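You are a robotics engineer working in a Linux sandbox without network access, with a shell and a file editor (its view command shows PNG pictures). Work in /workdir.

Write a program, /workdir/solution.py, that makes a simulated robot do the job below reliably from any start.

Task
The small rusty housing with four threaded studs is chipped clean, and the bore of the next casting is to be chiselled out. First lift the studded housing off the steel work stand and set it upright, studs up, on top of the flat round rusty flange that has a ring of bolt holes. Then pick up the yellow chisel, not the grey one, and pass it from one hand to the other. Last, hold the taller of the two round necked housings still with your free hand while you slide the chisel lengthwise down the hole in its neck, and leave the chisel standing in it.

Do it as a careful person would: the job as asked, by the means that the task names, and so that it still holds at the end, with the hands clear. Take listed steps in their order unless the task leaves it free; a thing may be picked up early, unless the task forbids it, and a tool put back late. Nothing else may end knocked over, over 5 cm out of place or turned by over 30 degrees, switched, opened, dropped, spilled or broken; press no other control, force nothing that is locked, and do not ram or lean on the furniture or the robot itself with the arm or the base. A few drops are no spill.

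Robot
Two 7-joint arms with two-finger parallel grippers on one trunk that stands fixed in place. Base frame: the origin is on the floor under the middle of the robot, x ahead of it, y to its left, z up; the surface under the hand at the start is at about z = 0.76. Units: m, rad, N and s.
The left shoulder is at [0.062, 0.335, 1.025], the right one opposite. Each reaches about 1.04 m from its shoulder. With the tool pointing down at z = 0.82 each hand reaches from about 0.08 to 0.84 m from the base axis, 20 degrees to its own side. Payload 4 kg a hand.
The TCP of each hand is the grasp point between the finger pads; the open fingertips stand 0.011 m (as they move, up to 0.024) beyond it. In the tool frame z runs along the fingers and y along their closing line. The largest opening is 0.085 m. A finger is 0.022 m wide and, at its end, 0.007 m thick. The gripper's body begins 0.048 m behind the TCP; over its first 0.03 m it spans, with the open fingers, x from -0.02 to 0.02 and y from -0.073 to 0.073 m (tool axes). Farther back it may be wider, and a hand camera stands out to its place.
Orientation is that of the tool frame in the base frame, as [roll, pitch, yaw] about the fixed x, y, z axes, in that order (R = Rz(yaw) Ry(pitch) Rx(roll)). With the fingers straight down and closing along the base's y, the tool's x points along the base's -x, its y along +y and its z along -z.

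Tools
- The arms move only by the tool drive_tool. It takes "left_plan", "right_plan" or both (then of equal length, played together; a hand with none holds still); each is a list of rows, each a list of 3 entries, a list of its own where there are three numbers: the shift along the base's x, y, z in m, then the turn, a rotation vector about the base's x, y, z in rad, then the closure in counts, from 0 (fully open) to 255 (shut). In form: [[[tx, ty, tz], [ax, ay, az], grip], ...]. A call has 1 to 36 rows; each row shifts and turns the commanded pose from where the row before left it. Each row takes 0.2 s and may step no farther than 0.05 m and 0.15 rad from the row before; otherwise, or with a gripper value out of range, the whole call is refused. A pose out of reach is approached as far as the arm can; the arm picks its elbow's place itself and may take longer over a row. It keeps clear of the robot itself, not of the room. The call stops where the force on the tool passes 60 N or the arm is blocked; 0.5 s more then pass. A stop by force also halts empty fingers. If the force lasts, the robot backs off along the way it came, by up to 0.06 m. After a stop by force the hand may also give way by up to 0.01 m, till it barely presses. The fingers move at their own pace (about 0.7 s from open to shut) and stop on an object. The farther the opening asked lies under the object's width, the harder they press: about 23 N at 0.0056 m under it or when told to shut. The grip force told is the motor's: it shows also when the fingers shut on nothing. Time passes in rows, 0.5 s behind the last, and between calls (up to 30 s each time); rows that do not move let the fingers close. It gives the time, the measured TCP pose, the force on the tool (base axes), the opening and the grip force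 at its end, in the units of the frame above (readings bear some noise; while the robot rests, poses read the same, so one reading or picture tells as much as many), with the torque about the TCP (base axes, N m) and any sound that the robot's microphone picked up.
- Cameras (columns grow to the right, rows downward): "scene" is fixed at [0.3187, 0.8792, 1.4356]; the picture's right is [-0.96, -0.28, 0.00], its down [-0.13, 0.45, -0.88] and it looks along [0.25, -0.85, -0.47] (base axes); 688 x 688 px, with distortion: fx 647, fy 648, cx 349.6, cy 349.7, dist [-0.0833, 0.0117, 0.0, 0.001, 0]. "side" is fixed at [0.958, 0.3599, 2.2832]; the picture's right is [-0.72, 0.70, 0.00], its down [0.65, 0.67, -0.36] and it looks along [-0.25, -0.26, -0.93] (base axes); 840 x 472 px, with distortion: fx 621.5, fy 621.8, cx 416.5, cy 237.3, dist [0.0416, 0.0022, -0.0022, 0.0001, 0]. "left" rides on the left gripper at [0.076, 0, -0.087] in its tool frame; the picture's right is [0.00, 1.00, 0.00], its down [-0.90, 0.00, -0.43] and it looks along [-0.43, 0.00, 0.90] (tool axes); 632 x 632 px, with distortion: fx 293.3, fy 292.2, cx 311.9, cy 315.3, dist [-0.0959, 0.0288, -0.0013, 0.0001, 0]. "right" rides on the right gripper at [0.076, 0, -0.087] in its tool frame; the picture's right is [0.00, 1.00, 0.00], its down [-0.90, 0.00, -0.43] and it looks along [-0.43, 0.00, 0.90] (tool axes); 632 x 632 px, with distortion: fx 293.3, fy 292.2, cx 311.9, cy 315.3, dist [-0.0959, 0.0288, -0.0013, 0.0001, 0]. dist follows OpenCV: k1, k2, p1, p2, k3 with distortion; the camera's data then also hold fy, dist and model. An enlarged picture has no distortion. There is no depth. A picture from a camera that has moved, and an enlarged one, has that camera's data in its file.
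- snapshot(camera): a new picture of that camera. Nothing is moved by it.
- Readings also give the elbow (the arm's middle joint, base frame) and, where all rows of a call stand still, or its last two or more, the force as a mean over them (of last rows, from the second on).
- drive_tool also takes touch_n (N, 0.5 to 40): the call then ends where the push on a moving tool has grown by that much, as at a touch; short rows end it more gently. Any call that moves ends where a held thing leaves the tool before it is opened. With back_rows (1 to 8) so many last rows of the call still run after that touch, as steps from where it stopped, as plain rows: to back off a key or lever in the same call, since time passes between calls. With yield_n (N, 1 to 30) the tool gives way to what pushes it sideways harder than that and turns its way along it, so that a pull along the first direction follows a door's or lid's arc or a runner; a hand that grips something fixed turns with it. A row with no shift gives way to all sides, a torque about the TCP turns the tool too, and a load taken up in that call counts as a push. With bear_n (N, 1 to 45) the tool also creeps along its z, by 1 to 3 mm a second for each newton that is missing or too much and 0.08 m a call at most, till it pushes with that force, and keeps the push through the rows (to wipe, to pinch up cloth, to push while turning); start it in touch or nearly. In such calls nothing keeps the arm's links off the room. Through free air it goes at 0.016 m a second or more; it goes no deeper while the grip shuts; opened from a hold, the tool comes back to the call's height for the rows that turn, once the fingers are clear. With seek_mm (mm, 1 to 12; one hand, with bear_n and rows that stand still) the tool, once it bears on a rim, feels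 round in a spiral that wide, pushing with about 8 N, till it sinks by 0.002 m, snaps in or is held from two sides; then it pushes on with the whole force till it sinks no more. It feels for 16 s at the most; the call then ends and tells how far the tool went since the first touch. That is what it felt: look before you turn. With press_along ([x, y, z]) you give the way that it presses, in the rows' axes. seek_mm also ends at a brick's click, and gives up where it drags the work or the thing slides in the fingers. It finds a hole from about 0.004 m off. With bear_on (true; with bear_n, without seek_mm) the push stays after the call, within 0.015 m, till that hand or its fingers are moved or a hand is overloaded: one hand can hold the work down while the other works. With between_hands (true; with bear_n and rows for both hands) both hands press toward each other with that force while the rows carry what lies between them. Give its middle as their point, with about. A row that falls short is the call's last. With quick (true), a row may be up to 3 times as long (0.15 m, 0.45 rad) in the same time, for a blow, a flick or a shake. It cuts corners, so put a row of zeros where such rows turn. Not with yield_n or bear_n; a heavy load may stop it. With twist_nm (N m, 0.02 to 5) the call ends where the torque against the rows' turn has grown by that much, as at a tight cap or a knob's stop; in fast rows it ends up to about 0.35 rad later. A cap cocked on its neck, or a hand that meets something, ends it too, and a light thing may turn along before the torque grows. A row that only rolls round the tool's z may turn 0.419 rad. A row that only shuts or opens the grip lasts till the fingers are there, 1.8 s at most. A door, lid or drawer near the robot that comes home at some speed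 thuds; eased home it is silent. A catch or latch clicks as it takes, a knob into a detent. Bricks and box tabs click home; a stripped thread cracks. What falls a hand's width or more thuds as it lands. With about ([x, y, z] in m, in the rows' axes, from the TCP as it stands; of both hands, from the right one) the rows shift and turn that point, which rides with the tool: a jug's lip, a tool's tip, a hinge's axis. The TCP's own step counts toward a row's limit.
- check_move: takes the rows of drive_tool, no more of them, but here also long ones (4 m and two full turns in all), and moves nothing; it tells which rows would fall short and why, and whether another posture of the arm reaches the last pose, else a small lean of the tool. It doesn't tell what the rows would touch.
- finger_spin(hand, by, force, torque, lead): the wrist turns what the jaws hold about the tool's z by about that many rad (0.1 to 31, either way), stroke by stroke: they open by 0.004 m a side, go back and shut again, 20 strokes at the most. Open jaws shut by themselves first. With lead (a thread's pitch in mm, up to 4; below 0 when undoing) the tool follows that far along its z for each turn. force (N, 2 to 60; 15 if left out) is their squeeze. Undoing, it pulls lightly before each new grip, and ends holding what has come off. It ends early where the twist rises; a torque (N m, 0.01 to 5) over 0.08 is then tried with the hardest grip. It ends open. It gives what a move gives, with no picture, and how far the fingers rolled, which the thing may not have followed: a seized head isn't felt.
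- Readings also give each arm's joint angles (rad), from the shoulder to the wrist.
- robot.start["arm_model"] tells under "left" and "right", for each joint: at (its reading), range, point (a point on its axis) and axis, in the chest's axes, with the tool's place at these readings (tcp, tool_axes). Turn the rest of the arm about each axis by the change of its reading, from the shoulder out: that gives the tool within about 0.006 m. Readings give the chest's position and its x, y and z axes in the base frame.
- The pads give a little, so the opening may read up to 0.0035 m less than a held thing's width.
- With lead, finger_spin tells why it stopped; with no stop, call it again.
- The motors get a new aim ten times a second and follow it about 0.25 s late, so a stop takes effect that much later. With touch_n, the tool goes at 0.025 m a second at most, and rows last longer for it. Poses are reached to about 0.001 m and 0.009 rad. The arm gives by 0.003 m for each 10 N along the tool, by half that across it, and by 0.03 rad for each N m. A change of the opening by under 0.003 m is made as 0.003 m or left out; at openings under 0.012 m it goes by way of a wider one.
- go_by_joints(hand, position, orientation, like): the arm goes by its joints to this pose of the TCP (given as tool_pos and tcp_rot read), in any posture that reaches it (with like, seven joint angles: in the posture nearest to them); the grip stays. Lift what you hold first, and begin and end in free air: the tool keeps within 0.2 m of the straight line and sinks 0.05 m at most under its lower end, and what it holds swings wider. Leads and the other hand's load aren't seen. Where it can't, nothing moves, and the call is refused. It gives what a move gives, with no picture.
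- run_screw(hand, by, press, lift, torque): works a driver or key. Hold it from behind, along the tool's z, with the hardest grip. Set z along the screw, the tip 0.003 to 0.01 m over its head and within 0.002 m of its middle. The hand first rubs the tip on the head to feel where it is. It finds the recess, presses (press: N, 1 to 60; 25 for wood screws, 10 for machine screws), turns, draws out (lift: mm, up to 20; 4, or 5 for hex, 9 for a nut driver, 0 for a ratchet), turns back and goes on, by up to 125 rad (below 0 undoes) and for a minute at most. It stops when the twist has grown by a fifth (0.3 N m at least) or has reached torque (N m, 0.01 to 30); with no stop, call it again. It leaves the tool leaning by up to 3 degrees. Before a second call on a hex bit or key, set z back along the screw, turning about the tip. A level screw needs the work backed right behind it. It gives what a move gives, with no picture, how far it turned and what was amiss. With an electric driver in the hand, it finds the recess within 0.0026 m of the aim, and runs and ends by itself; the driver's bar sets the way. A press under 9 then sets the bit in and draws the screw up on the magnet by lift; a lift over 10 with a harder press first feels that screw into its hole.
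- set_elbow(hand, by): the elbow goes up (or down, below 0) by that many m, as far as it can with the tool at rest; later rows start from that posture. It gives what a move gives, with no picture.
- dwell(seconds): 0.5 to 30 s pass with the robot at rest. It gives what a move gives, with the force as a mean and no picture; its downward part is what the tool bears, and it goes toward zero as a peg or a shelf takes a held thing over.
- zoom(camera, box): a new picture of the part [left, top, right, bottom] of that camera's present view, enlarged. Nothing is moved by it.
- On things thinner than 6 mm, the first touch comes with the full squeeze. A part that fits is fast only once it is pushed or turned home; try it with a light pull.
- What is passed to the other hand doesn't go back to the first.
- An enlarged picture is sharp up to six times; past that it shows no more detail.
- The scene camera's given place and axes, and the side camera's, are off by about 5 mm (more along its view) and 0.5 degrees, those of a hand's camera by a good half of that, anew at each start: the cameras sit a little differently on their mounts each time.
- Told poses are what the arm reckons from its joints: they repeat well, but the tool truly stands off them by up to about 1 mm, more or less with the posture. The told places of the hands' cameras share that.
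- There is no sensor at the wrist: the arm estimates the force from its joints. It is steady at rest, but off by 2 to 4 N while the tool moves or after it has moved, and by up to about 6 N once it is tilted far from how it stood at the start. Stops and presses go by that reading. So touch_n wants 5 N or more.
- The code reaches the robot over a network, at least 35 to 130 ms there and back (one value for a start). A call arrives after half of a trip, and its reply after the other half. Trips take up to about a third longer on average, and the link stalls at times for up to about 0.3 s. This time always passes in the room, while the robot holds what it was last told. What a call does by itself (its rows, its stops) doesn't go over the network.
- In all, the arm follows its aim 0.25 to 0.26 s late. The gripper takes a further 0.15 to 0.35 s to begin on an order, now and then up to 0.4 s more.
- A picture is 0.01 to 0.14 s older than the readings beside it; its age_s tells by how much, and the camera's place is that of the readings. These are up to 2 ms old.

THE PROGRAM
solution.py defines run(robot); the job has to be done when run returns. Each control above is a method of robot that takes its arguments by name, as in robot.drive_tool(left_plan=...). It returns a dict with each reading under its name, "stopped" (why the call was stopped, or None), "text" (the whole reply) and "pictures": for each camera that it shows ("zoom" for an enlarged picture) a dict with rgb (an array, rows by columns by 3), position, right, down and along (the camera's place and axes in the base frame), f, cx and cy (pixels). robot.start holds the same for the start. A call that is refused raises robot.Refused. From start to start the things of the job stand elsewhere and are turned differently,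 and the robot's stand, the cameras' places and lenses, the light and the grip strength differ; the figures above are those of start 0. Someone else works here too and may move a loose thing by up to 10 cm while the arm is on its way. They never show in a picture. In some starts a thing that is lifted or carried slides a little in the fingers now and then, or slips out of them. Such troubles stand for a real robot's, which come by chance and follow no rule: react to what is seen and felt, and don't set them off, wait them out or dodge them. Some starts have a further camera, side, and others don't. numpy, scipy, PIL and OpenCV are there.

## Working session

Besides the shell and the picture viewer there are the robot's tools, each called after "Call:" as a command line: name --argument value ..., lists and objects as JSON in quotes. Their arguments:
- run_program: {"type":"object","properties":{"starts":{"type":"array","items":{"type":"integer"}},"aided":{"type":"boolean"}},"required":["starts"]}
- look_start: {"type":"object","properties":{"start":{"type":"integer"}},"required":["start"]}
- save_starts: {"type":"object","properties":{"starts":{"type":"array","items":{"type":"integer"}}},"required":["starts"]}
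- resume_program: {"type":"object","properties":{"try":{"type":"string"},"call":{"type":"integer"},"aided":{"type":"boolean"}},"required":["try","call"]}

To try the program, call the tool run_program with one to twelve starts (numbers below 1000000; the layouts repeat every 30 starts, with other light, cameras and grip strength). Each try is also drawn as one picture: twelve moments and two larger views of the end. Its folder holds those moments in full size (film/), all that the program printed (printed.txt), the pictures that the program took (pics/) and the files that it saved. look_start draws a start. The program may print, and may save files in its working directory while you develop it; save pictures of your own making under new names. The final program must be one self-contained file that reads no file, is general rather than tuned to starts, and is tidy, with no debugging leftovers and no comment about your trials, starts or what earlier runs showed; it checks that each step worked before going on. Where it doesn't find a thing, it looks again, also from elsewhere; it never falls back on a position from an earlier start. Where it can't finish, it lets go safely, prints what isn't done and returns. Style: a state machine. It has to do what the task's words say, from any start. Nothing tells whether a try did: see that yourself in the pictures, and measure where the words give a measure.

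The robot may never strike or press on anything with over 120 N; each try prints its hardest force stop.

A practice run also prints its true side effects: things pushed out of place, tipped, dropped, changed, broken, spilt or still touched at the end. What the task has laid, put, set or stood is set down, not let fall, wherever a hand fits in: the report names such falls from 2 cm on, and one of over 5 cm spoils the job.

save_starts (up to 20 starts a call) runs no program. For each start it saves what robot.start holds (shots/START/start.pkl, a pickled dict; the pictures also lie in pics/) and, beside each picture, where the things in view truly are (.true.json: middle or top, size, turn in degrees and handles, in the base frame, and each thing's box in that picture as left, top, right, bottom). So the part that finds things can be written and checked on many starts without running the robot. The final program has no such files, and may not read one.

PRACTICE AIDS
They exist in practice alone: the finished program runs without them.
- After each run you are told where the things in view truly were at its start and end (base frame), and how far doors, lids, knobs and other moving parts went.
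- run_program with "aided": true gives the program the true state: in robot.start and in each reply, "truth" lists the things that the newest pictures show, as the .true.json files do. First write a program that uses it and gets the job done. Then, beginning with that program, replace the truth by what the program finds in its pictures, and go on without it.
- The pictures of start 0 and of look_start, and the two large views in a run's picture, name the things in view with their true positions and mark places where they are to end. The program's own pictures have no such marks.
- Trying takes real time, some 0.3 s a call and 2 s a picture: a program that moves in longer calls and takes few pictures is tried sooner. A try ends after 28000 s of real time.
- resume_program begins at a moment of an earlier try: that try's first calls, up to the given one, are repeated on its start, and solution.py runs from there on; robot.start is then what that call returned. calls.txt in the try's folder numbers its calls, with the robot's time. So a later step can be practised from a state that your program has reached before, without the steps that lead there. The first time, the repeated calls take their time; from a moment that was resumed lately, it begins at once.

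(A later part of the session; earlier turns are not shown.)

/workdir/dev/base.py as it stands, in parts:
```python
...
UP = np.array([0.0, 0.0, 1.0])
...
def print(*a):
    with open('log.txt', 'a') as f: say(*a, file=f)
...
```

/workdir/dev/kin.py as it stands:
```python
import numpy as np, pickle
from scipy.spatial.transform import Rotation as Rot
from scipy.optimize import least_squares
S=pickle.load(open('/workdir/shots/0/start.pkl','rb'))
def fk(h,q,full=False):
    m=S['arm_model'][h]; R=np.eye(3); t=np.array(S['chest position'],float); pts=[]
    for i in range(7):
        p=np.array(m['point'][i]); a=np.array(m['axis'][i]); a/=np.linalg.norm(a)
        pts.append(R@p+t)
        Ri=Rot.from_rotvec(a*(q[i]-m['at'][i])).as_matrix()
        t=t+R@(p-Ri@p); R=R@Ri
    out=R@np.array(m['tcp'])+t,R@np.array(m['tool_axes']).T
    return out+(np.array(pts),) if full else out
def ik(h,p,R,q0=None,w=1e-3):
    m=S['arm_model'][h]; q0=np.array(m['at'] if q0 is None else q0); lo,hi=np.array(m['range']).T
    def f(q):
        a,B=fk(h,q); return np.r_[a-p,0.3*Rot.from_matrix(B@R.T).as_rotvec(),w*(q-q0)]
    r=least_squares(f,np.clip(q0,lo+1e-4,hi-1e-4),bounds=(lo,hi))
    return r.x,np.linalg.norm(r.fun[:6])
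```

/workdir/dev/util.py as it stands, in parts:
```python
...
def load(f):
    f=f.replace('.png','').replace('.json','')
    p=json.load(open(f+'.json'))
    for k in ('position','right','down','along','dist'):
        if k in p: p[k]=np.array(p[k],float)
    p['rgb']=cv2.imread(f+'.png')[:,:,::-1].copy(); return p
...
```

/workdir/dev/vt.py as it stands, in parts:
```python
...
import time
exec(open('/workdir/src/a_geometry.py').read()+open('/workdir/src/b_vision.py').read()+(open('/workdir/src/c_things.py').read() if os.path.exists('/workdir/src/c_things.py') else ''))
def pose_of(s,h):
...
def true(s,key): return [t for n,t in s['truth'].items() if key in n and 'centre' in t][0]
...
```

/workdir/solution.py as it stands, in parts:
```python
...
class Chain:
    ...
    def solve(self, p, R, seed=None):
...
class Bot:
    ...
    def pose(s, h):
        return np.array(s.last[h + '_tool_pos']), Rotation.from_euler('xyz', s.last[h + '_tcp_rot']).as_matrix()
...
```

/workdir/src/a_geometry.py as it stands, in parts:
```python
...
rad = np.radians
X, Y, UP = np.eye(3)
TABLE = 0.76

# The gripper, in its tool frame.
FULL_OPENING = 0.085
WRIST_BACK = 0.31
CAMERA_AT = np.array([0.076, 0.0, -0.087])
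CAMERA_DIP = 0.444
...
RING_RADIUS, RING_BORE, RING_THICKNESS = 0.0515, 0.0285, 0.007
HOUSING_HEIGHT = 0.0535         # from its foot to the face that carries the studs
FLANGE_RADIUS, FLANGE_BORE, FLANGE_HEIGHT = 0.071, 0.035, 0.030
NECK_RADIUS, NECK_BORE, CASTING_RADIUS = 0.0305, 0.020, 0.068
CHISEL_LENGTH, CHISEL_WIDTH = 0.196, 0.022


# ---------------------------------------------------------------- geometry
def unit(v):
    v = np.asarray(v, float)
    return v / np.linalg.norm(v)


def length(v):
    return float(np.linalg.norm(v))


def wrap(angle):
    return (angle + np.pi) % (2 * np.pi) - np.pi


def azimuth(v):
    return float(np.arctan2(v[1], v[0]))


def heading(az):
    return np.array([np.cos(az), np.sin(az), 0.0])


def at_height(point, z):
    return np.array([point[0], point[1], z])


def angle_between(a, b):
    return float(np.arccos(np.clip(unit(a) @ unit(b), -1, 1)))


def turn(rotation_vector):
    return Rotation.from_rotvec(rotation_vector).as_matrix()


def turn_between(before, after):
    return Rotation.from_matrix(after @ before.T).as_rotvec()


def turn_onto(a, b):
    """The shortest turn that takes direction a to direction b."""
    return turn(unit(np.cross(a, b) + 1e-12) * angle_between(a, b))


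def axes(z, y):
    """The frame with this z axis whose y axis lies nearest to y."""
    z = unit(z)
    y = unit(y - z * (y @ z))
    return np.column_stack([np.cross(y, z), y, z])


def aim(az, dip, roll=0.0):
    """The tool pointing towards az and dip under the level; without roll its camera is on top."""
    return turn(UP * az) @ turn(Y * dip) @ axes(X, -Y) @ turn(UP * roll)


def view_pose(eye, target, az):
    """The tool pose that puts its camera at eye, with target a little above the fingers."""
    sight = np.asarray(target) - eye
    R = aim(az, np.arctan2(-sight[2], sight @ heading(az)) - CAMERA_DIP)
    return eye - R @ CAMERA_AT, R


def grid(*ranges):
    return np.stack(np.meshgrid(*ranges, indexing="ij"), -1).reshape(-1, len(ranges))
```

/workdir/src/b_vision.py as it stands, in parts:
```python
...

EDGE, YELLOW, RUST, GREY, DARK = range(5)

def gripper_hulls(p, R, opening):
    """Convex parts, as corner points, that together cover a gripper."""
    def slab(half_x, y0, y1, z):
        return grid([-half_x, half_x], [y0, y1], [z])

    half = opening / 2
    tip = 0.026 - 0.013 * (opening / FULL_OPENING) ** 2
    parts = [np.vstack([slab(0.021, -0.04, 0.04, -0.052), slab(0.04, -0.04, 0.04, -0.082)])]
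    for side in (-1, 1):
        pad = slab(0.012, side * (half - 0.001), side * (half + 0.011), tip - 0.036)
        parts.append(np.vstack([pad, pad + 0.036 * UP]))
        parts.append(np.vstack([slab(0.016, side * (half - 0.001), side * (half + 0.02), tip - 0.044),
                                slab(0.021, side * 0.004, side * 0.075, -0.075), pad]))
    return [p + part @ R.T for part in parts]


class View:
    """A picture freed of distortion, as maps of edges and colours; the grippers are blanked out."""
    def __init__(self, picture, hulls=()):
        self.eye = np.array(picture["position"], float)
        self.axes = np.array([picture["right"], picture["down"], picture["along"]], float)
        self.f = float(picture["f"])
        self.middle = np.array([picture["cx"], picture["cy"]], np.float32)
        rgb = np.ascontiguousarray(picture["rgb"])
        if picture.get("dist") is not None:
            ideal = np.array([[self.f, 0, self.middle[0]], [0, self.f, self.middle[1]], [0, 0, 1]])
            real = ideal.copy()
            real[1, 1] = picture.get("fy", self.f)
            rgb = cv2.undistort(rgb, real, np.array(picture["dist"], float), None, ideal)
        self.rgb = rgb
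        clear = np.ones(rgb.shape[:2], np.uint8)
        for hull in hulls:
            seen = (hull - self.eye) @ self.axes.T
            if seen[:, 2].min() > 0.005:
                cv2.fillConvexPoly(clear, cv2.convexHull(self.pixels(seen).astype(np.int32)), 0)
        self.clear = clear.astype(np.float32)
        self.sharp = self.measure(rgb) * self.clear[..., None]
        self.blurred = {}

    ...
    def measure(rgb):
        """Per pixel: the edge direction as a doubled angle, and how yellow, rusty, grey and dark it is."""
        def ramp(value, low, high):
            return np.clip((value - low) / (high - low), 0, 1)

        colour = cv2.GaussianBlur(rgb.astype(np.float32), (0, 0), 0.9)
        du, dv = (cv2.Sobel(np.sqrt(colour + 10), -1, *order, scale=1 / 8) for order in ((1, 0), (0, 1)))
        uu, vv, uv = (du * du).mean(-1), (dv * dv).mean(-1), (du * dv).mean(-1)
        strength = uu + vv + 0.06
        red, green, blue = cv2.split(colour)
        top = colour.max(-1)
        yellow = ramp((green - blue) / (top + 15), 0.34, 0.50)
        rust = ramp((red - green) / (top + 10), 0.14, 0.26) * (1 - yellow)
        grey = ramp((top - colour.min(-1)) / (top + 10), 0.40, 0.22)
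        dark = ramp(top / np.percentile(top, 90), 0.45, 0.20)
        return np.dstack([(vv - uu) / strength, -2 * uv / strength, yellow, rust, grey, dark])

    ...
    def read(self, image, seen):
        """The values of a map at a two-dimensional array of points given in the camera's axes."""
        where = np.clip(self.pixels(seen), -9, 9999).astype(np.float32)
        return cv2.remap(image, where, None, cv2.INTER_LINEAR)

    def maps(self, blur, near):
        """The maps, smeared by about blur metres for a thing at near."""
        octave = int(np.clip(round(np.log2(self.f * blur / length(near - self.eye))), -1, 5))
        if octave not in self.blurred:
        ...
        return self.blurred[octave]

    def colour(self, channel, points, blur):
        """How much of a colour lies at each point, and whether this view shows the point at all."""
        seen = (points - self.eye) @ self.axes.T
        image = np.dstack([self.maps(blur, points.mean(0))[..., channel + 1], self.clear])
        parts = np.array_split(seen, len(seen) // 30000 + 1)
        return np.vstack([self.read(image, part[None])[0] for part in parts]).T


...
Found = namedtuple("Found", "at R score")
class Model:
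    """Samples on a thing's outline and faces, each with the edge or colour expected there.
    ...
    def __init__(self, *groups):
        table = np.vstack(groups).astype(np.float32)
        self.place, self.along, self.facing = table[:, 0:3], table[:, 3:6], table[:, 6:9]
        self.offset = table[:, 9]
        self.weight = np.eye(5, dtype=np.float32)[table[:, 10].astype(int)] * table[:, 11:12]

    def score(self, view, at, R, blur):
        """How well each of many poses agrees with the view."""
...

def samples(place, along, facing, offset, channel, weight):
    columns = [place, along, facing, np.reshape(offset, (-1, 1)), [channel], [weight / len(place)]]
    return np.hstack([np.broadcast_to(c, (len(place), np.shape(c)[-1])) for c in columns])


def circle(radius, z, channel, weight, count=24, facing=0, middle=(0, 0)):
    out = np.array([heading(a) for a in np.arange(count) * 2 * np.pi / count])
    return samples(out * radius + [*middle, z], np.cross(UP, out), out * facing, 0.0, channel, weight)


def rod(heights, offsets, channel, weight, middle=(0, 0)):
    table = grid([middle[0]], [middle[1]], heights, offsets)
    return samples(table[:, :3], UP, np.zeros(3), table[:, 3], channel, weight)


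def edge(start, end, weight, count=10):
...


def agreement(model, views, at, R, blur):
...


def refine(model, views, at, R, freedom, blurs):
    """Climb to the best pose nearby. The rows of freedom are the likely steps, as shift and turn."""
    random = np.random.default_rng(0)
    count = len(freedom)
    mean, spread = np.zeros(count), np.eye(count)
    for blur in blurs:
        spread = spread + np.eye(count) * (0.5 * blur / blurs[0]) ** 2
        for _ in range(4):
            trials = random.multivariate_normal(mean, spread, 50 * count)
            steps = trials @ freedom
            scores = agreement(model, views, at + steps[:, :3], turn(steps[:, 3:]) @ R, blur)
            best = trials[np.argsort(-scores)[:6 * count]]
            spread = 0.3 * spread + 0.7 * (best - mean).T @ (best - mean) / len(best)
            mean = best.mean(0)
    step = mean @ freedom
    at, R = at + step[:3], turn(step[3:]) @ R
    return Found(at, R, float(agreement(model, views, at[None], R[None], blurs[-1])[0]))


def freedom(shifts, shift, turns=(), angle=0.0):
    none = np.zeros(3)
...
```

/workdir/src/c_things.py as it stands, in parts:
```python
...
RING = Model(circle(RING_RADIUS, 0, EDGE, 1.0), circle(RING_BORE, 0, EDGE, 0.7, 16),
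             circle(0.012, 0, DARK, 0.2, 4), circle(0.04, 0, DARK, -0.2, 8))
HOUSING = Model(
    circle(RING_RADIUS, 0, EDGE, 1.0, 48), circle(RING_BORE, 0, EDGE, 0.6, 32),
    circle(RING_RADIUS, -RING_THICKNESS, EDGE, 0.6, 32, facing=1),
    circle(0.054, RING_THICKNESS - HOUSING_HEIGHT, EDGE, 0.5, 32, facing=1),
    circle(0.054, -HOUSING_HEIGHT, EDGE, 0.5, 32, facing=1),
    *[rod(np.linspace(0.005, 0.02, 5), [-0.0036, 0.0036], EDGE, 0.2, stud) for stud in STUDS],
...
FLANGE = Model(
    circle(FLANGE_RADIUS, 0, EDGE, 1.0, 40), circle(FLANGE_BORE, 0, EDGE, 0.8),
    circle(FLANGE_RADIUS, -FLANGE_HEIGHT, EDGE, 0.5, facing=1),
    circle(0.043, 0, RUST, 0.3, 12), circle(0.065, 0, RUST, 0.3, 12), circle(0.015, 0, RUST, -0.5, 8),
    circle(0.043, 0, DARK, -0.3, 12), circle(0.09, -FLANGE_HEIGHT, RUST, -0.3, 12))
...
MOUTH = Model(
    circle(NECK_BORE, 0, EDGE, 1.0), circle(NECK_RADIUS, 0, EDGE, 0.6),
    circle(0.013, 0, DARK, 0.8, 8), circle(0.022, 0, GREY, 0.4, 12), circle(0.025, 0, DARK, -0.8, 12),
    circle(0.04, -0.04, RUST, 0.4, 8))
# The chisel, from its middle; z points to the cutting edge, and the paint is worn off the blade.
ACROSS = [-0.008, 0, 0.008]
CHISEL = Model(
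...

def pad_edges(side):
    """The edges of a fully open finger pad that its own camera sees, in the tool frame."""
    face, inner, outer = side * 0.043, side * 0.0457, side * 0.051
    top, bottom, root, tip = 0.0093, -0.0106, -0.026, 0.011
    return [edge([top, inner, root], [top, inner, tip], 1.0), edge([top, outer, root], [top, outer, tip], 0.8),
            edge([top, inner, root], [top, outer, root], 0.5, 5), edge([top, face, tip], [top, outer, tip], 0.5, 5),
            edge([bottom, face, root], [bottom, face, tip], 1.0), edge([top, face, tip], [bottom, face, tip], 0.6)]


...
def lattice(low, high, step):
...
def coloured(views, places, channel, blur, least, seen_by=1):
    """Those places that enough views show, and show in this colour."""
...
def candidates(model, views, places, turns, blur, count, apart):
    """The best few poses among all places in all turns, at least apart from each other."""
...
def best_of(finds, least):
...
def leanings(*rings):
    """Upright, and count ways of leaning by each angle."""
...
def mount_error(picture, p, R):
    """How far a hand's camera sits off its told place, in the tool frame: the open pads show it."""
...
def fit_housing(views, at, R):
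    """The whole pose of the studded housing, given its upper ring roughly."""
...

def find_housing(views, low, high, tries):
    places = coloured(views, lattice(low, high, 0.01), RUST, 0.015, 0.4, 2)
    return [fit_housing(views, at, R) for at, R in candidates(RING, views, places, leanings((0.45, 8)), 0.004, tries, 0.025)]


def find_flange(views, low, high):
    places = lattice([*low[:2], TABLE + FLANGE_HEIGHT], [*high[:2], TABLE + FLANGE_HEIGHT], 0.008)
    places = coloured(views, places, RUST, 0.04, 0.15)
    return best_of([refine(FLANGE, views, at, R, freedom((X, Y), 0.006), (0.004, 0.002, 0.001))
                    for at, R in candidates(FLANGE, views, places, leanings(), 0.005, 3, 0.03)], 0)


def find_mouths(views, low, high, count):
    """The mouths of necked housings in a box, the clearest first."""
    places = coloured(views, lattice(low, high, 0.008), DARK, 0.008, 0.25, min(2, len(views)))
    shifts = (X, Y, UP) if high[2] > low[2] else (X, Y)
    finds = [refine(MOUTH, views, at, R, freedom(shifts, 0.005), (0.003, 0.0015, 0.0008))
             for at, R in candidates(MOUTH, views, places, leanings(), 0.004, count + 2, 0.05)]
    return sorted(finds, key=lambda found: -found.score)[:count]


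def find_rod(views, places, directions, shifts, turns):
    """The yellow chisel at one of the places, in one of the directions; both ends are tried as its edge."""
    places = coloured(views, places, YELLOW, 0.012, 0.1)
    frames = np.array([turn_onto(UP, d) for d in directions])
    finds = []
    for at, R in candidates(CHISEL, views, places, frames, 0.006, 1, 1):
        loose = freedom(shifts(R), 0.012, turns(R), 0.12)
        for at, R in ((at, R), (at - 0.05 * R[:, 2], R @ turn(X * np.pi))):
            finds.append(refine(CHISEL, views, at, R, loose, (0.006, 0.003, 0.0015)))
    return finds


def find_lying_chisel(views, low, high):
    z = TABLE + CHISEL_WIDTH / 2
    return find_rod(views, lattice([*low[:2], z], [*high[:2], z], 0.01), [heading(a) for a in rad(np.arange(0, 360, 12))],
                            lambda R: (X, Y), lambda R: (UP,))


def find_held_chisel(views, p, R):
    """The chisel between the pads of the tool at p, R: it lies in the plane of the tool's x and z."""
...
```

```bash
cd /workdir && python3 - <<'E'
s=open('src/b_vision.py').read()
s=s.replace("EDGE, YELLOW, RUST, GREY, DARK = range(5)","EDGE, YELLOW, RUST, GREY, DARK, SEEN = range(6)")
s=s.replace("""        self.clear = clear.astype(np.float32)
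        self.sharp = self.measure(rgb) * self.clear[..., None]
""","""        self.sharp = self.measure(rgb) * clear[..., None]
""")
s=s.replace("0.34, 0.50)","0.35, 0.46)").replace("yellow, rust, grey, dark])","yellow, rust, grey, dark, np.ones_like(top)])")
s=s.replace("image = np.dstack([self.maps(blur, points.mean(0))[..., channel + 1], self.clear])","image = np.dstack([self.maps(blur, points.mean(0))[..., channel + 1], self.sharp[..., SEEN + 1]])")
s=s.replace("""        self.weight = np.eye(5, dtype=np.float32)[table[:, 10].astype(int)] * table[:, 11:12]
""","""        self.weight = table[:, 10:]
""")
s=s.replace('''def samples(place, along, facing, offset, channel, weight):
    columns = [place, along, facing, np.reshape(offset, (-1, 1)), [channel], [weight / len(place)]]
''','''def samples(place, along, facing, offset, channel, weight, par=0.0):
    """Rows for a Model. A sample that is in sight counts against it when it reads less than par."""
    weights = weight / len(place) * (np.eye(6)[channel] - par * np.eye(6)[SEEN])
    columns = [place, along, facing, np.reshape(offset, (-1, 1)), weights]
''')
s=s.replace('''def rod(heights, offsets, channel, weight, middle=(0, 0)):''','''def rod(heights, offsets, channel, weight, middle=(0, 0), par=0.0):''').replace("table[:, 3], channel, weight)","table[:, 3], channel, weight, par)")
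s=s.replace("def circle(radius, z, channel, weight, count=24, facing=0, middle=(0, 0)):","def circle(radius, z, channel, weight, count=24, facing=0):").replace("out * radius + [*middle, z]","out * radius + z * UP")
open('src/b_vision.py','w').write(s)
s=open('src/c_things.py').read()
a=s.index('ACROSS ='); b=s.index('def pad_edges')
s=s[:a]+'''ACROSS = [-0.01, -0.005, 0, 0.005, 0.01]
CHISEL = Model(
    rod(np.linspace(-0.088, 0.038, 26), ACROSS, YELLOW, 4.0, par=0.4),
    rod(np.linspace(0.043, 0.09, 10), ACROSS, YELLOW, 1.0, par=0.1),
    rod([-0.093, -0.098], ACROSS, YELLOW, -0.2),
    rod(np.linspace(-0.09, 0.09, 18), [-0.015, 0.015], YELLOW, -1.5),
    rod(np.linspace(-0.096, 0.04, 20), [-0.0115, 0.0115], EDGE, 0.8, par=0.3),
    rod(np.linspace(0.046, 0.096, 8), [-0.0125, 0.0125], EDGE, 0.3, par=0.3),
    rod([-0.09, 0.098], ACROSS, EDGE, -0.2))


'''+s[b:]
open('src/c_things.py','w').write(s)
E
python3 /tmp/t3.py a > /tmp/o1.txt & python3 /tmp/t3.py b; wait; cat /tmp/o1.txt
```

```text
0 | offer t91 -36,1,180d 0.5/0.5 | passed t90 -3,1,1d 1.3/1.0 | neck t90 -3,1,0d 1.7/1.4 | neck2 t90 none | tip t90 -5,0,0d 0.3/0.0 1.5s
1 | offer t90 6,0,0d 0.5/0.2 | passed t90 -4,1,0d 1.5/1.1 | neck t90 -1,0,0d 1.9/1.6 | neck2 t90 -2,6,16d 0.0/0.0 | tip t90 -2,2,1d 0.5/0.0 1.6s
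15 | offer t90 -34,1,180d 0.5/0.4 | passed t90 -2,2,0d 1.2/0.9 0.7s
18 | offer t84 41,5,174d 1.3/1.3 0.3s
2 | offer t90 -34,1,179d 0.6/0.5 | passed t90 -5,1,0d 1.3/1.0 | neck t90 -3,1,0d 1.8/1.5 | neck2 t90 none | tip t90 -5,1,0d 0.4/0.0 1.5s
20 0.0s
3 | offer t89 -34,4,179d 0.5/0.4 | passed t90 1,2,0d 1.4/1.1 | neck t90 -1,1,1d 1.7/1.4 | neck2 t90 none | tip t90 -9,1,1d 0.2/0.0 1.5s
7 | offer t90 -5,52,136d 0.3/0.1 | passed t90 -3,1,0d 1.3/0.9 | neck t90 -3,1,0d 1.7/1.4 | neck2 t90 -23,11,12d 0.3/0.0 | tip t90 -6,0,0d 0.4/0.0 1.6s
9 | offer t90 6,0,1d 0.5/0.4 | passed t90 -7,1,0d 1.2/0.9 | neck t90 -3,1,0d 1.8/1.5 | neck2 t90 none | tip t90 -4,2,0d 0.3/0.0 1.5s
10 0.0s
11 | offer t90 5,1,1d 0.8/0.7 | passed t90 0,1,0d 1.2/0.7 | neck t90 -1,2,1d 1.7/1.5 | neck2 t90 -7,21,54d 0.0/0.0 | tip t90 -7,1,0d 0.3/0.0 1.7s
12 | offer t90 0,1,1d 0.9/0.7 | passed t90 2,1,0d 1.5/1.1 | neck t90 1,2,1d 1.9/1.6 | neck2 t90 -11,19,59d 0.0/0.0 | tip t90 -2,1,0d 0.5/0.0 1.7s
13 0.0s
14 | offer t90 -2,1,1d 0.8/0.7 | passed t90 0,1,0d 1.5/1.1 | neck t90 -0,0,1d 1.9/1.6 | neck2 t90 19,49,136d 0.0/0.0 | tip t90 -4,0,0d 0.3/0.0 1.7s
16 | offer t90 -1,1,0d 0.7/0.3 | passed t90 1,1,1d 1.0/0.6 | neck t90 1,1,0d 1.6/1.3 | neck2 t90 16,42,47d 0.0/0.0 | tip t90 -6,1,1d 0.4/0.2 1.7s
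4 | offer t90 -3,1,1d 0.8/0.3 | passed t90 -0,1,0d 1.0/0.6 | neck t90 -4,2,0d 1.5/1.3 | neck2 t90 15,11,58d 0.0/0.0 | tip t90 -6,2,0d 0.3/0.0 1.7s
5 | offer t90 0,0,0d 0.8/0.7 | passed t90 1,1,0d 1.2/0.8 | neck t90 -1,0,0d 1.7/1.4 | neck2 t90 7,6,114d 0.0/0.0 | tip t90 -28,2,1d 0.3/0.0 1.7s
6 | offer t90 3,5,3d 0.6/0.5 | passed t90 -0,1,0d 0.8/0.5 | neck t90 -4,1,0d 1.4/1.1 | neck2 t90 11,12,119d 0.0/0.0 | tip t90 -7,0,0d 0.2/0.0 1.7s
8 | offer t90 2,4,2d 0.8/0.6 | passed t90 1,2,0d 1.3/0.9 | neck t90 -1,1,1d 1.7/1.5 | neck2 t90 -1,20,127d 0.0/0.0 | tip t90 -4,2,1d 0.3/0.0 1.7s
0 | vey -1,2,0d 2.0/1.8 | sel -2,1,0d 2.1/1.8 | pre -1,1,0d 2.5/2.1 0.9s
1 | vey -4,2,0d 2.5/2.2 | sel -1,1,0d 2.6/2.2 | pre -1,1,0d 2.5/2.1 0.9s
15 | vey -9,2,0d 1.9/1.6 | sel -5,1,0d 2.4/2.0 | pre -2,1,0d 2.6/2.2 0.9s
18 | vey 3,2,1d 2.0/1.8 | sel -2,1,0d 2.4/2.0 | pre -1,1,0d 2.6/2.1 0.9s
2 | vey -3,1,1d 2.2/1.9 | sel -5,0,1d 2.4/2.1 | pre -3,0,1d 2.7/2.3 0.8s
20 | vey -3,2,0d 1.9/1.7 | sel 1,3,0d 2.1/1.7 | pre -2,1,0d 2.4/2.1 0.8s
3 | vey -2,3,0d 2.2/1.9 | sel -0,1,0d 2.3/2.0 | pre -1,1,0d 2.4/2.0 0.8s
7 | vey -11,0,0d 1.5/1.2 | sel -2,1,0d 2.3/1.9 | pre -1,0,0d 2.6/2.2 0.9s
9 | vey 0,2,0d 2.0/1.8 | sel -3,2,0d 2.5/2.1 | pre -3,0,0d 2.6/2.2 0.9s
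10 | vey -5,2,0d 1.8/1.5 | sel -5,1,0d 2.0/1.7 | pre -2,0,0d 2.2/1.8 | ear -2,0,0d 1.6/1.3 | _at -44,0,0d 1.2/0.8 1.4s
11 | vey -1,1,0d 1.9/1.7 | sel -2,0,0d 2.3/2.0 | pre -2,1,0d 2.5/2.1 | ear -1,1,0d 2.0/1.7 | _at -2,1,0d 2.0/1.8 1.5s
12 | vey 2,1,1d 2.1/1.8 | sel -2,1,1d 2.4/2.1 | pre -0,1,1d 2.6/2.1 | ear -1,0,0d 2.0/1.6 | _at -1,0,1d 1.9/1.6 1.8s
13 | vey 1,0,0d 1.3/1.2 | sel -0,0,1d 1.9/1.5 | pre -1,1,0d 2.1/1.7 | ear -1,0,0d 1.8/1.6 | _at -1,0,0d 1.9/1.6 1.4s
14 | vey -13,1,1d 2.2/1.9 | sel -2,1,1d 2.5/2.1 | pre -1,0,1d 2.7/2.2 | ear -0,0,1d 1.4/0.9 | _at -2,0,0d 2.4/2.0 1.5s
16 | vey 5,0,180d 1.9/1.8 | sel -1,0,0d 2.2/1.9 | pre -2,0,0d 2.5/2.0 | ear -2,0,0d 2.1/1.8 | _at -2,0,0d 2.1/1.8 1.4s
4 | vey -1,0,0d 1.9/1.7 | sel -3,1,0d 2.3/2.0 | pre -2,1,0d 2.5/2.1 | ear -2,1,0d 2.1/1.8 | _at -2,1,0d 2.2/1.9 1.5s
5 | vey 2,1,0d 2.2/2.2 | sel -3,0,0d 2.6/2.3 | pre -1,1,0d 2.6/2.3 | ear -2,1,0d 2.2/1.8 | _at -1,1,0d 2.3/1.9 1.8s
6 | vey -3,2,1d 2.0/1.7 | sel -4,2,1d 2.4/2.1 | pre -2,1,0d 2.6/2.1 | ear -30,0,1d 1.8/1.7 | _at -1,1,0d 2.1/1.9 1.5s
8 | vey -5,1,1d 2.2/1.9 | sel -2,1,1d 2.6/2.2 | pre -1,1,1d 2.4/2.1 | ear -2,1,1d 1.8/1.6 | _at -2,1,1d 1.9/1.6 1.5s
```

```bash
cd /workdir && cat > /tmp/lay.py <<'E'
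import sys; sys.path.insert(0,'/workdir/dev')
from vt import *
def segd(P,a,b):
    t=np.clip((P-a)@(b-a)/((b-a)@(b-a)),0,1); return np.linalg.norm(P-a-t[...,None]*(b-a),axis=-1)
for i in range(30):
    T={}
    for f in glob.glob(f'shots/{i}/pics/*.true.json'):
        t=json.load(open(f))
        for o in (t if isinstance(t,list) else t['things']):
            if 'centre' in o: T[o['name']]=o
    C=np.array(T['yellow cold chisel']['centre'])[:2]; d=heading(rad(T['yellow cold chisel']['yaw']))[:2]
    sh=np.array(T['studded suction housing']['centre'])[:2]-[0.873,0.053]; F=np.array([0.693,-0.411])+sh
    cam=C-0.11*d
    cl=[segd(F-np.linspace(0.085,0.18,8)[:,None]*heading(rad(a))[:2],C-0.098*d,C+0.098*d).min()-0.033 for a in range(-75,20,15)]
    print(i,C,T['yellow cold chisel']['yaw'],sh.round(2),'reach %.2f'%length(C-[0.062,-0.335]),'cam-stand %.2f'%segd(cam,np.array([0.70,0.195])+sh,np.array([0.775,-0.075])+sh),'camy %.2f'%(cam[1]-sh[1]),np.round(np.array(cl)*1e3).astype(int) if min(cl)<0.02 else '')
print([ (k,v['size']) for k,v in T.items()])
E
python3 /tmp/lay.py; grep -h -A3 "elbow right" runs/007_start{5,8,11,12}/log.txt | grep "elbow right" | cut -c1-220;  grep -h "line right" runs/007_start5/log.txt | tail -8 | cut -c1-200
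```

```text
0 [ 0.443 -0.293] -104.0 [0. 0.] reach 0.38 cam-stand 0.33 camy -0.19 
1 [ 0.465 -0.378] -3.0 [0. 0.] reach 0.41 cam-stand 0.51 camy -0.37 [ 88  66  39   8 -25  -5  28]
2 [ 0.493 -0.44 ] 176.0 [-0.   -0.05] reach 0.44 cam-stand 0.37 camy -0.40 [ 71  51  29   6 -20 -19   7]
3 [ 0.48  -0.324] -7.0 [-0.   -0.05] reach 0.42 cam-stand 0.44 camy -0.26 [ 45   4 -32   7  52  92 118]
4 [ 0.564 -0.242] 172.0 [-0.   -0.05] reach 0.51 cam-stand 0.17 camy -0.21 [  0  24  58  99 144 178 199]
5 [ 0.512 -0.052] 168.0 [0. 0.] reach 0.53 cam-stand 0.15 camy -0.07 
6 [ 0.537 -0.222] 179.0 [-0.   -0.05] reach 0.49 cam-stand 0.16 camy -0.17 
7 [ 0.425 -0.169] -116.0 [0.   0.05] reach 0.40 cam-stand 0.30 camy -0.12 
8 [ 0.493 -0.124] 1.0 [0. 0.] reach 0.48 cam-stand 0.39 camy -0.13 
9 [ 0.635 -0.084] 104.0 [ 0.05 -0.05] reach 0.63 cam-stand 0.18 camy -0.14 
10 [ 0.454 -0.299] 130.0 [0. 0.] reach 0.39 cam-stand 0.40 camy -0.38 [127 101  62  17 -25   4  48]
11 [ 0.505 -0.192] 102.0 [0. 0.] reach 0.47 cam-stand 0.33 camy -0.30 [ 96  50   8   2  44  90 129]
12 [0.512 0.007] 138.0 [0. 0.] reach 0.57 cam-stand 0.17 camy -0.07 
13 [ 0.444 -0.368] -62.0 [-0.   -0.05] reach 0.38 cam-stand 0.41 camy -0.22 [162 136  90  47  11 -10  27]
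14 [ 0.451 -0.14 ] -76.0 [0. 0.] reach 0.44 cam-stand 0.33 camy -0.03 
15 [ 0.634 -0.106] -72.0 [0.   0.05] reach 0.62 cam-stand 0.16 camy -0.05 [-20  23  61  93 117 138 158]
16 [ 0.458 -0.402] -75.0 [-0.   -0.05] reach 0.40 cam-stand 0.38 camy -0.25 [178 131  88  50  22   4   3]
17 [ 0.505 -0.431] 66.0 [-0.   -0.05] reach 0.45 cam-stand 0.51 camy -0.48 [ 78  35 -12 -29 -28 -14  10]
18 [ 0.596 -0.052] 141.0 [0.05 0.  ] reach 0.60 cam-stand 0.15 camy -0.12 
19 [ 0.537 -0.151] 162.0 [0. 0.] reach 0.51 cam-stand 0.17 camy -0.18 
20 [0.46  0.032] -43.0 [0.   0.05] reach 0.54 cam-stand 0.35 camy 0.06 
21 [ 0.507 -0.259] -1.0 [0. 0.] reach 0.45 cam-stand 0.42 camy -0.26 [ 13 -27  -9  28  72 117 139]
22 [ 0.456 -0.136] 48.0 [-0.  0.] reach 0.44 cam-stand 0.42 camy -0.22 
23 [ 0.534 -0.074] 28.0 [-0.   -0.05] reach 0.54 cam-stand 0.32 camy -0.08 
24 [ 0.576 -0.165] -137.0 [0.   0.05] reach 0.54 cam-stand 0.14 camy -0.14 [ 31  15  10  18  51  96 141]
25 [ 0.427 -0.159] -67.0 [0.   0.05] reach 0.41 cam-stand 0.39 camy -0.11 
26 [ 0.497 -0.126] -141.0 [0.   0.05] reach 0.48 cam-stand 0.19 camy -0.11 
27 [ 0.506 -0.208] 85.0 [-0.    0.05] reach 0.46 cam-stand 0.40 camy -0.37 [104  62  28   2 -11  24  71]
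28 [ 0.448 -0.291] 91.0 [0. 0.] reach 0.39 cam-stand 0.46 camy -0.40 
29 [0.505 0.076] -31.0 [0.   0.05] reach 0.60 cam-stand 0.31 camy 0.08 
[('studded suction housing', [0.11, 0.11, 0.074]), ('adapter flange', [0.142, 0.142, 0.03]), ('yellow cold chisel', [0.196, 0.027, 0.022]), ('tall bearing housing', [0.137, 0.137, 0.118])]
84.1 elbow right at [0.559 0.1   0.95 ] err 0.0002 0.001 F [-0.1, 0.7, -0.7] w 0.0221 q [0.54, 0.97, -0.15, 2.16, 0.16, -1.53, 0.12] elb [0.36, -0.16, 1.26] 
95.2 elbow right at [0.559 0.099 0.95 ] err 0.0007 0.002 F [3.4, 0.2, -3.5] w 0.0221 q [0.53, 0.97, -0.14, 2.16, 0.18, -1.53, 0.1] elb [0.36, -0.16, 1.26] 
90.5 elbow right at [0.561 0.1   0.951] err 0.0005 0.002 F [1.6, 1.5, -7.9] w 0.022 q [0.61, 0.96, -0.04, 2.16, 0.15, -1.54, 0.03] elb [0.34, -0.14, 1.27] 
88.4 elbow right at [0.56 0.1  0.95] err 0.0003 0.002 F [-1.9, -4.6, -3.3] w 0.022 q [0.52, 0.97, -0.17, 2.15, 0.17, -1.52, 0.14] elb [0.36, -0.16, 1.26] 
83.0 line right at [0.559 0.1   0.95 ] err 0.0011 0.008 F [1.1, 0.2, -0.1] w 0.0221 q [0.46, 0.99, -0.26, 2.15, 0.18, -1.52, 0.21] elb [0.38, -0.18, 1.26] 
101.4 line right at [0.51 0.05 0.96] err 0.0002 0.006 F [2.3, 0.4, 5.4] w 0.0504 q [0.5, 0.86, -0.14, 2.39, 0.17, -1.56, 0.13] elb [0.34, -0.18, 1.3] 
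108.6 line right at [0.674 0.292 0.987] err 0.0006 0.003 F [1.9, 1.3, 4.8] w 0.0853 q [0.71, 0.95, -0.14, 1.36, -0.06, -0.49, 0.17] elb [0.32, -0.11, 1.27] 
110.2 line right at [0.705 0.325 0.907] err 0.0010 0.004 F [2.1, 0.0, 5.4] w 0.0853 q [0.73, 1.17, -0.14, 1.14, -0.04, -0.49, 0.16] elb [0.35, -0.08, 1.19] 
111.5 line right at [0.709 0.327 0.858] err 0.0011 0.006 F [0.9, -0.4, 5.2] w 0.0853 q [0.73, 1.26, -0.13, 1.1, -0.03, -0.55, 0.16] elb [0.36, -0.07, 1.15] 
114.0 line right at [0.741 0.361 0.856] err 0.0009 0.007 F [2.2, 0.6, 5.2] w 0.0853 q [0.74, 1.37, -0.13, 0.81, -0.02, -0.36, 0.15] elb [0.37, -0.06, 1.11] 
131.5 line right at [0.705 0.324 0.856] err 0.0009 0.008 F [1.2, 1.0, 4.9] w 0.0848 q [0.72, 1.26, -0.15, 1.12, -0.01, -0.55, 0.15] elb [0.36, -0.07, 1.15] 
133.0 line right at [0.66  0.277 0.986] err 0.0010 0.006 F [0.9, 0.0, 4.3] w 0.0848 q [0.71, 0.92, -0.14, 1.44, -0.07, -0.55, 0.17] elb [0.32, -0.12, 1.28] 
```

```bash
cd /workdir && python3 - <<'E'
s=open('src/a_geometry.py').read()
a=s.index('def view_pose'); b=s.index('def grid')
s=s[:a]+'''def view_pose(eye, target, az):
    """The tool pose that puts its camera at eye, looking at target, with the picture's top towards az."""
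    R = axes(np.subtract(target, eye), heading(az - np.pi / 2)) @ turn(Y * CAMERA_DIP)
    return eye - R @ CAMERA_AT, R


'''+s[b:]
s=s.replace("CHISEL_LENGTH, CHISEL_WIDTH = 0.196, 0.022\n","CHISEL_LENGTH, CHISEL_WIDTH = 0.196, 0.022\nSTAND_HALF, STAND_HEIGHT = 0.139, 0.195\n")
s=s.replace("TABLE = 0.76\n","TABLE = 0.76\nWORK_LOW, WORK_HIGH = np.array([0.26, -0.65, TABLE]), np.array([1.05, 0.65, TABLE])\n")
s+='''
def fingertip(opening):
    """How far the fingertips stand beyond the TCP."""
    return 0.024 - 0.013 * (opening / FULL_OPENING) ** 3

'''
open('src/a_geometry.py','w').write(s)
s=open('src/b_vision.py').read()
s=s.replace("    tip = 0.026 - 0.013 * (opening / FULL_OPENING) ** 2\n","    tip = fingertip(opening) + 0.002\n")
s=s.replace('''    return Found(at, R, float(agreement(model, views, at[None], R[None], blurs[-1])[0]))
''','''    scores = sorted(float(model.score(view, at[None], R[None], blurs[-1])[0]) for view in views)
    return Found(at, R, float(np.mean(scores[-2:])))
''')
s=s.replace('''    """Climb to the best pose nearby. The rows of freedom are the likely steps, as shift and turn."""
''','''    """Climb to the best pose nearby. The rows of freedom are the likely steps, as shift and turn.

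    The score that comes back is the mean over the two views that agree best.
    """
''')
open('src/b_vision.py','w').write(s)
s=open('src/c_things.py').read()
s=s.replace('''

def pad_edges''','''

def stand_edges(out):
    """The edges of one side of the work stand, from the middle of its top."""
    middle, half = out * STAND_HALF, np.cross(UP, out) * STAND_HALF
    return [edge(middle - half, middle + half, 0.5, 14),
            edge(middle + half - 0.03 * UP, middle + half - STAND_HEIGHT * UP, 0.15, 6),
            samples(np.linspace(0.9 * middle - 0.9 * half, 0.9 * middle + 0.9 * half, 6), UP, np.zeros(3), 0.0, RUST, 0.1, 0.5)]


STAND = Model(*[part for out in (X, Y, -X, -Y) for part in stand_edges(out)])


def pad_edges''')
s=s[:s.index('def find_housing(')]+'''def find_housing(views, low, high, tries):
    places = coloured(views, lattice(low, high, 0.01), RUST, 0.015, 0.4, 2)
    starts = candidates(RING, views, places, leanings((0.45, 8)), 0.004, tries, 0.025)
    return best_of([fit_housing(views, at, R) for at, R in starts], 1.2)


def find_stand(views, near):
    middle = at_height(near, TABLE + STAND_HEIGHT)
    places = middle + lattice([-0.14, -0.14, 0], [0.14, 0.14, 0], 0.01)
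    starts = candidates(STAND, views, places, turn(np.outer(rad(np.arange(0, 90, 4)), UP)), 0.006, 3, 0.03)
    loose = freedom((X, Y), 0.008, (UP,), 0.04)
    return best_of([refine(STAND, views, at, R, loose, (0.004, 0.002)) for at, R in starts], 0.5)


def find_flange(views, low, high, least, apart_from=()):
    places = lattice(at_height(low, TABLE + FLANGE_HEIGHT), at_height(high, TABLE + FLANGE_HEIGHT), 0.008)
    for other in apart_from:
        places = places[np.linalg.norm((places - other)[:, :2], axis=1) > 0.1]
    starts = candidates(FLANGE, views, coloured(views, places, RUST, 0.04, 0.15), leanings(), 0.005, 3, 0.03)
    loose = freedom((X, Y), 0.006)
    return best_of([refine(FLANGE, views, at, R, loose, (0.004, 0.002, 0.001)) for at, R in starts], least)


def find_mouths(views, low, high):
    """The mouths of necked housings in a box, the clearest first."""
    places = coloured(views, lattice(low, high, 0.008), DARK, 0.008, 0.25, min(2, len(views)))
    loose = freedom((X, Y, UP) if high[2] > low[2] else (X, Y), 0.005)
    finds = [refine(MOUTH, views, at, R, loose, (0.003, 0.0015, 0.0008))
             for at, R in candidates(MOUTH, views, places, leanings(), 0.004, 6, 0.05)]
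    mouths = []
    for found in sorted(finds, key=lambda found: -found.score):
        if found.score > 2.0 and all(length((found.at - other.at)[:2]) > 0.1 for other in mouths):
            mouths.append(found)
    return mouths


def fit_chisel(views, at, R, shifts, turns, slide=0.1, either_way=True):
    """The chisel near a pose: first its line, then where along it and which way round it lies."""
    at, R, _ = refine(CHISEL, views, at, R, freedom(shifts, 0.008, turns, 0.1), (0.005, 0.0025))
    places = at + np.outer(np.arange(-slide, slide, 0.002), R[:, 2])
    finds = []
    for way in (R, R @ turn(X * np.pi))[:1 + either_way]:
        (start, _), = candidates(CHISEL, views, places, way[None], 0.0015, 1, 1)
        finds.append(refine(CHISEL, views, start, way, freedom(shifts, 0.002, turns, 0.02), (0.0015, 0.001)))
    return best_of(finds, -np.inf)


def rod_starts(views, places, directions, seen_by):
    places = coloured(views, places, YELLOW, 0.012, 0.15, seen_by)
    return candidates(CHISEL, views, places, np.array([turn_onto(UP, d) for d in directions]), 0.006, 2, 0.05)


def find_loose_chisel(views):
    """The chisel anywhere on the table, lying flat or propped up on something."""
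    lying = UP * CHISEL_WIDTH / 2
    level = [heading(a) for a in rad(np.arange(0, 360, 12))]
    starts = rod_starts(views, lattice(WORK_LOW + lying, WORK_HIGH + lying, 0.01), level, 1)
    flat = best_of([fit_chisel(views, at, R, (X, Y), (UP,)) for at, R in starts], 1.0)
    sloping = [d * np.cos(a) + UP * np.sin(a) for d in level for a in rad([-60, -40, -20, 0, 20, 40, 60])]
    starts = rod_starts(views, lattice(WORK_LOW + lying, WORK_HIGH + 0.11 * UP, 0.012), sloping, 2)
    propped = best_of([fit_chisel(views, at, R, (X, Y, UP), R.T[:2]) for at, R in starts], 1.0)
    return propped if propped and (not flat or propped.score > flat.score + 0.2) else flat


def refind_chisel(views, known):
    """The chisel at the height and slope that it had, wherever it has gone within a hand's length."""
    places = known.at + lattice([-0.13, -0.13, 0], [0.13, 0.13, 0], 0.008)
    directions = turn(np.outer(rad(np.arange(0, 360, 10)), UP)) @ known.R[:, 2]
    return best_of([fit_chisel(views, at, R, (X, Y), (UP,)) for at, R in rod_starts(views, places, directions, 1)], 0.8)
'''
open('src/c_things.py','w').write(s)
E
cat > src/d_robot.py <<'E'


# ---------------------------------------------------------------- what stands in the way

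class Block(namedtuple("Block", "at az half_length half_width rounding low high")):
    """An upright prism with rounded corners: a cylinder, a slab or a lying rod."""

    def distance(self, points):
        local = np.abs((points - self.at) @ turn(UP * self.az))[..., :2]
        beside = np.linalg.norm(np.maximum(local - [self.half_length, self.half_width], 0), axis=-1) - self.rounding
        over = np.maximum(points[..., 2] - self.high, self.low - points[..., 2])
        return np.where((beside > 0) & (over > 0), np.hypot(beside, over), np.maximum(beside, over))


def cylinder(at, radius, high):
    return Block(at, 0.0, 0.0, 0.0, radius, TABLE, high)


def gripper_balls(opening):
    """Balls that fill the hand and its wrist, as rows of x, y, z and radius in the tool frame."""
    half, tip = opening / 2, fingertip(opening)
    balls = [(0, 0, -0.075, 0.028), (0.08, 0, -0.095, 0.028), (-0.033, 0, -0.095, 0.026)]
    balls += [(0, 0, z, 0.046) for z in np.linspace(-0.12, -WRIST_BACK, 5)]
    for side in (-1, 1):
        balls += [(x, side * (half + 0.004), tip - 0.005, 0.005) for x in (-0.007, 0.007)]
        balls += [(0, side * (half + 0.008), tip - 0.022, 0.01), (0, side * (half + 0.014), tip - 0.05, 0.016),
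                  (0, side * (0.045 + 0.28 * half), -0.065, 0.018), (0.055, side * 0.025, -0.14, 0.025)]
    return np.array(balls)


def hand_clearance(blocks, p, R, opening, way_in):
    """The least gap between the hand and the blocks, while it comes way_in along its z to the pose."""
    balls = gripper_balls(opening)
    points = (p - np.outer(np.linspace(0, way_in, 4), R[:, 2]))[:, None] + balls[:, :3] @ R.T
    return min((block.distance(points) - balls[:, 3]).min() for block in blocks)


# ---------------------------------------------------------------- the arms

class Setback(Exception):
    """A step went wrong."""


class Chain:
    """An arm's kinematics, for choosing the posture in which it goes to a pose."""

    def __init__(self, start, side):
        model = start["arm_model"][side]
        base, chest = np.array(start["chest position"]), np.array(start["chest axes"]).T
        self.zero = np.array(model["at"])
        self.low, self.high = np.array(model["range"]).T
        self.points = np.array(model["point"]) @ chest.T + base
        self.axes = np.array([unit(chest @ axis) for axis in model["axis"]])
        self.tcp, self.tool = chest @ model["tcp"] + base, chest @ np.array(model["tool_axes"]).T
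        self.shoulder = at_height(self.points[0], self.points[1, 2])

    def forward(self, joints):
        """The tool's pose and its Jacobian."""
        R, shift, points, spins = np.eye(3), np.zeros(3), [], []
        for point, axis, step in zip(self.points, self.axes, turn(self.axes * (joints - self.zero)[:, None])):
            points.append(R @ point + shift)
            spins.append(R @ axis)
            R, shift = R @ step, shift + R @ (point - step @ point)
        p = R @ self.tcp + shift
        return p, R @ self.tool, np.hstack([np.cross(spins, p - np.array(points)), 0.3 * np.array(spins)]).T

    def posture(self, p, R, swivel):
        """Joint angles for a pose, with the elbow on top or swung aside by swivel, and the wrist unwound."""
        pan = np.sign(self.axes[0, 2]) * azimuth(p - WRIST_BACK * R[:, 2] - self.shoulder)
        choices = []
        for bend, roll in grid([1.0, -1.0], [-2.0, 0.0, 2.0]):
            joints = np.array([pan, 0.6, swivel, 1.4, 0.0, bend, roll])
            for step in range(60):
                here, tool, jacobian = self.forward(joints)
                miss = np.r_[p - here, 0.3 * turn_between(tool, R)]
                pull = np.array([0, 0, 30, 0, 6, 0, 2]) * 1e-4 * (step < 40)
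                wish = pull * (np.array([0, 0, swivel, 0, 0, 0, 0]) - joints)
                damping = np.diag(pull + (1e-3 if step < 40 else 1e-4))
                change = np.linalg.solve(jacobian.T @ jacobian + damping, jacobian.T @ miss + wish)
                joints = np.clip(joints + change / max(1, np.abs(change).max() / 0.4), self.low + 0.03, self.high - 0.03)
            choices.append((1000 * length(miss) + 3 * (joints[2] - swivel) ** 2 + 0.6 * joints[4] ** 2
                            + 0.1 * joints[6] ** 2, joints.tolist()))
        return min(choices)[1]


class Rig:
    """The link to the robot, with its latest readings. It notices when a hand has lost its load."""

    def __init__(self, robot):
        self.robot, self.readings = robot, dict(robot.start)
        self.arms = [Arm(self, side) for side in ("left", "right")]

    def call(self, control, **arguments):
        try:
            reply = getattr(self.robot, control)(**arguments)
        except self.robot.Refused as refusal:
            raise Setback(f"{control} was refused: {refusal}") from refusal
        self.readings.update(reply)
        for arm in self.arms:
            if arm.load and not arm.load.fits(arm.opening):
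                name, arm.load = arm.load.name, None
                raise Setback(f"the {name} slipped out of the {arm.side} hand")
        return reply


class Load(namedtuple("Load", "name at R")):
    """What a hand holds, and its pose in the tool frame."""

    def fits(self, opening):
        least, most = {"housing": (0.005, 0.013), "chisel": (0.016, 0.029)}[self.name]
        return least < opening < most


class Arm:
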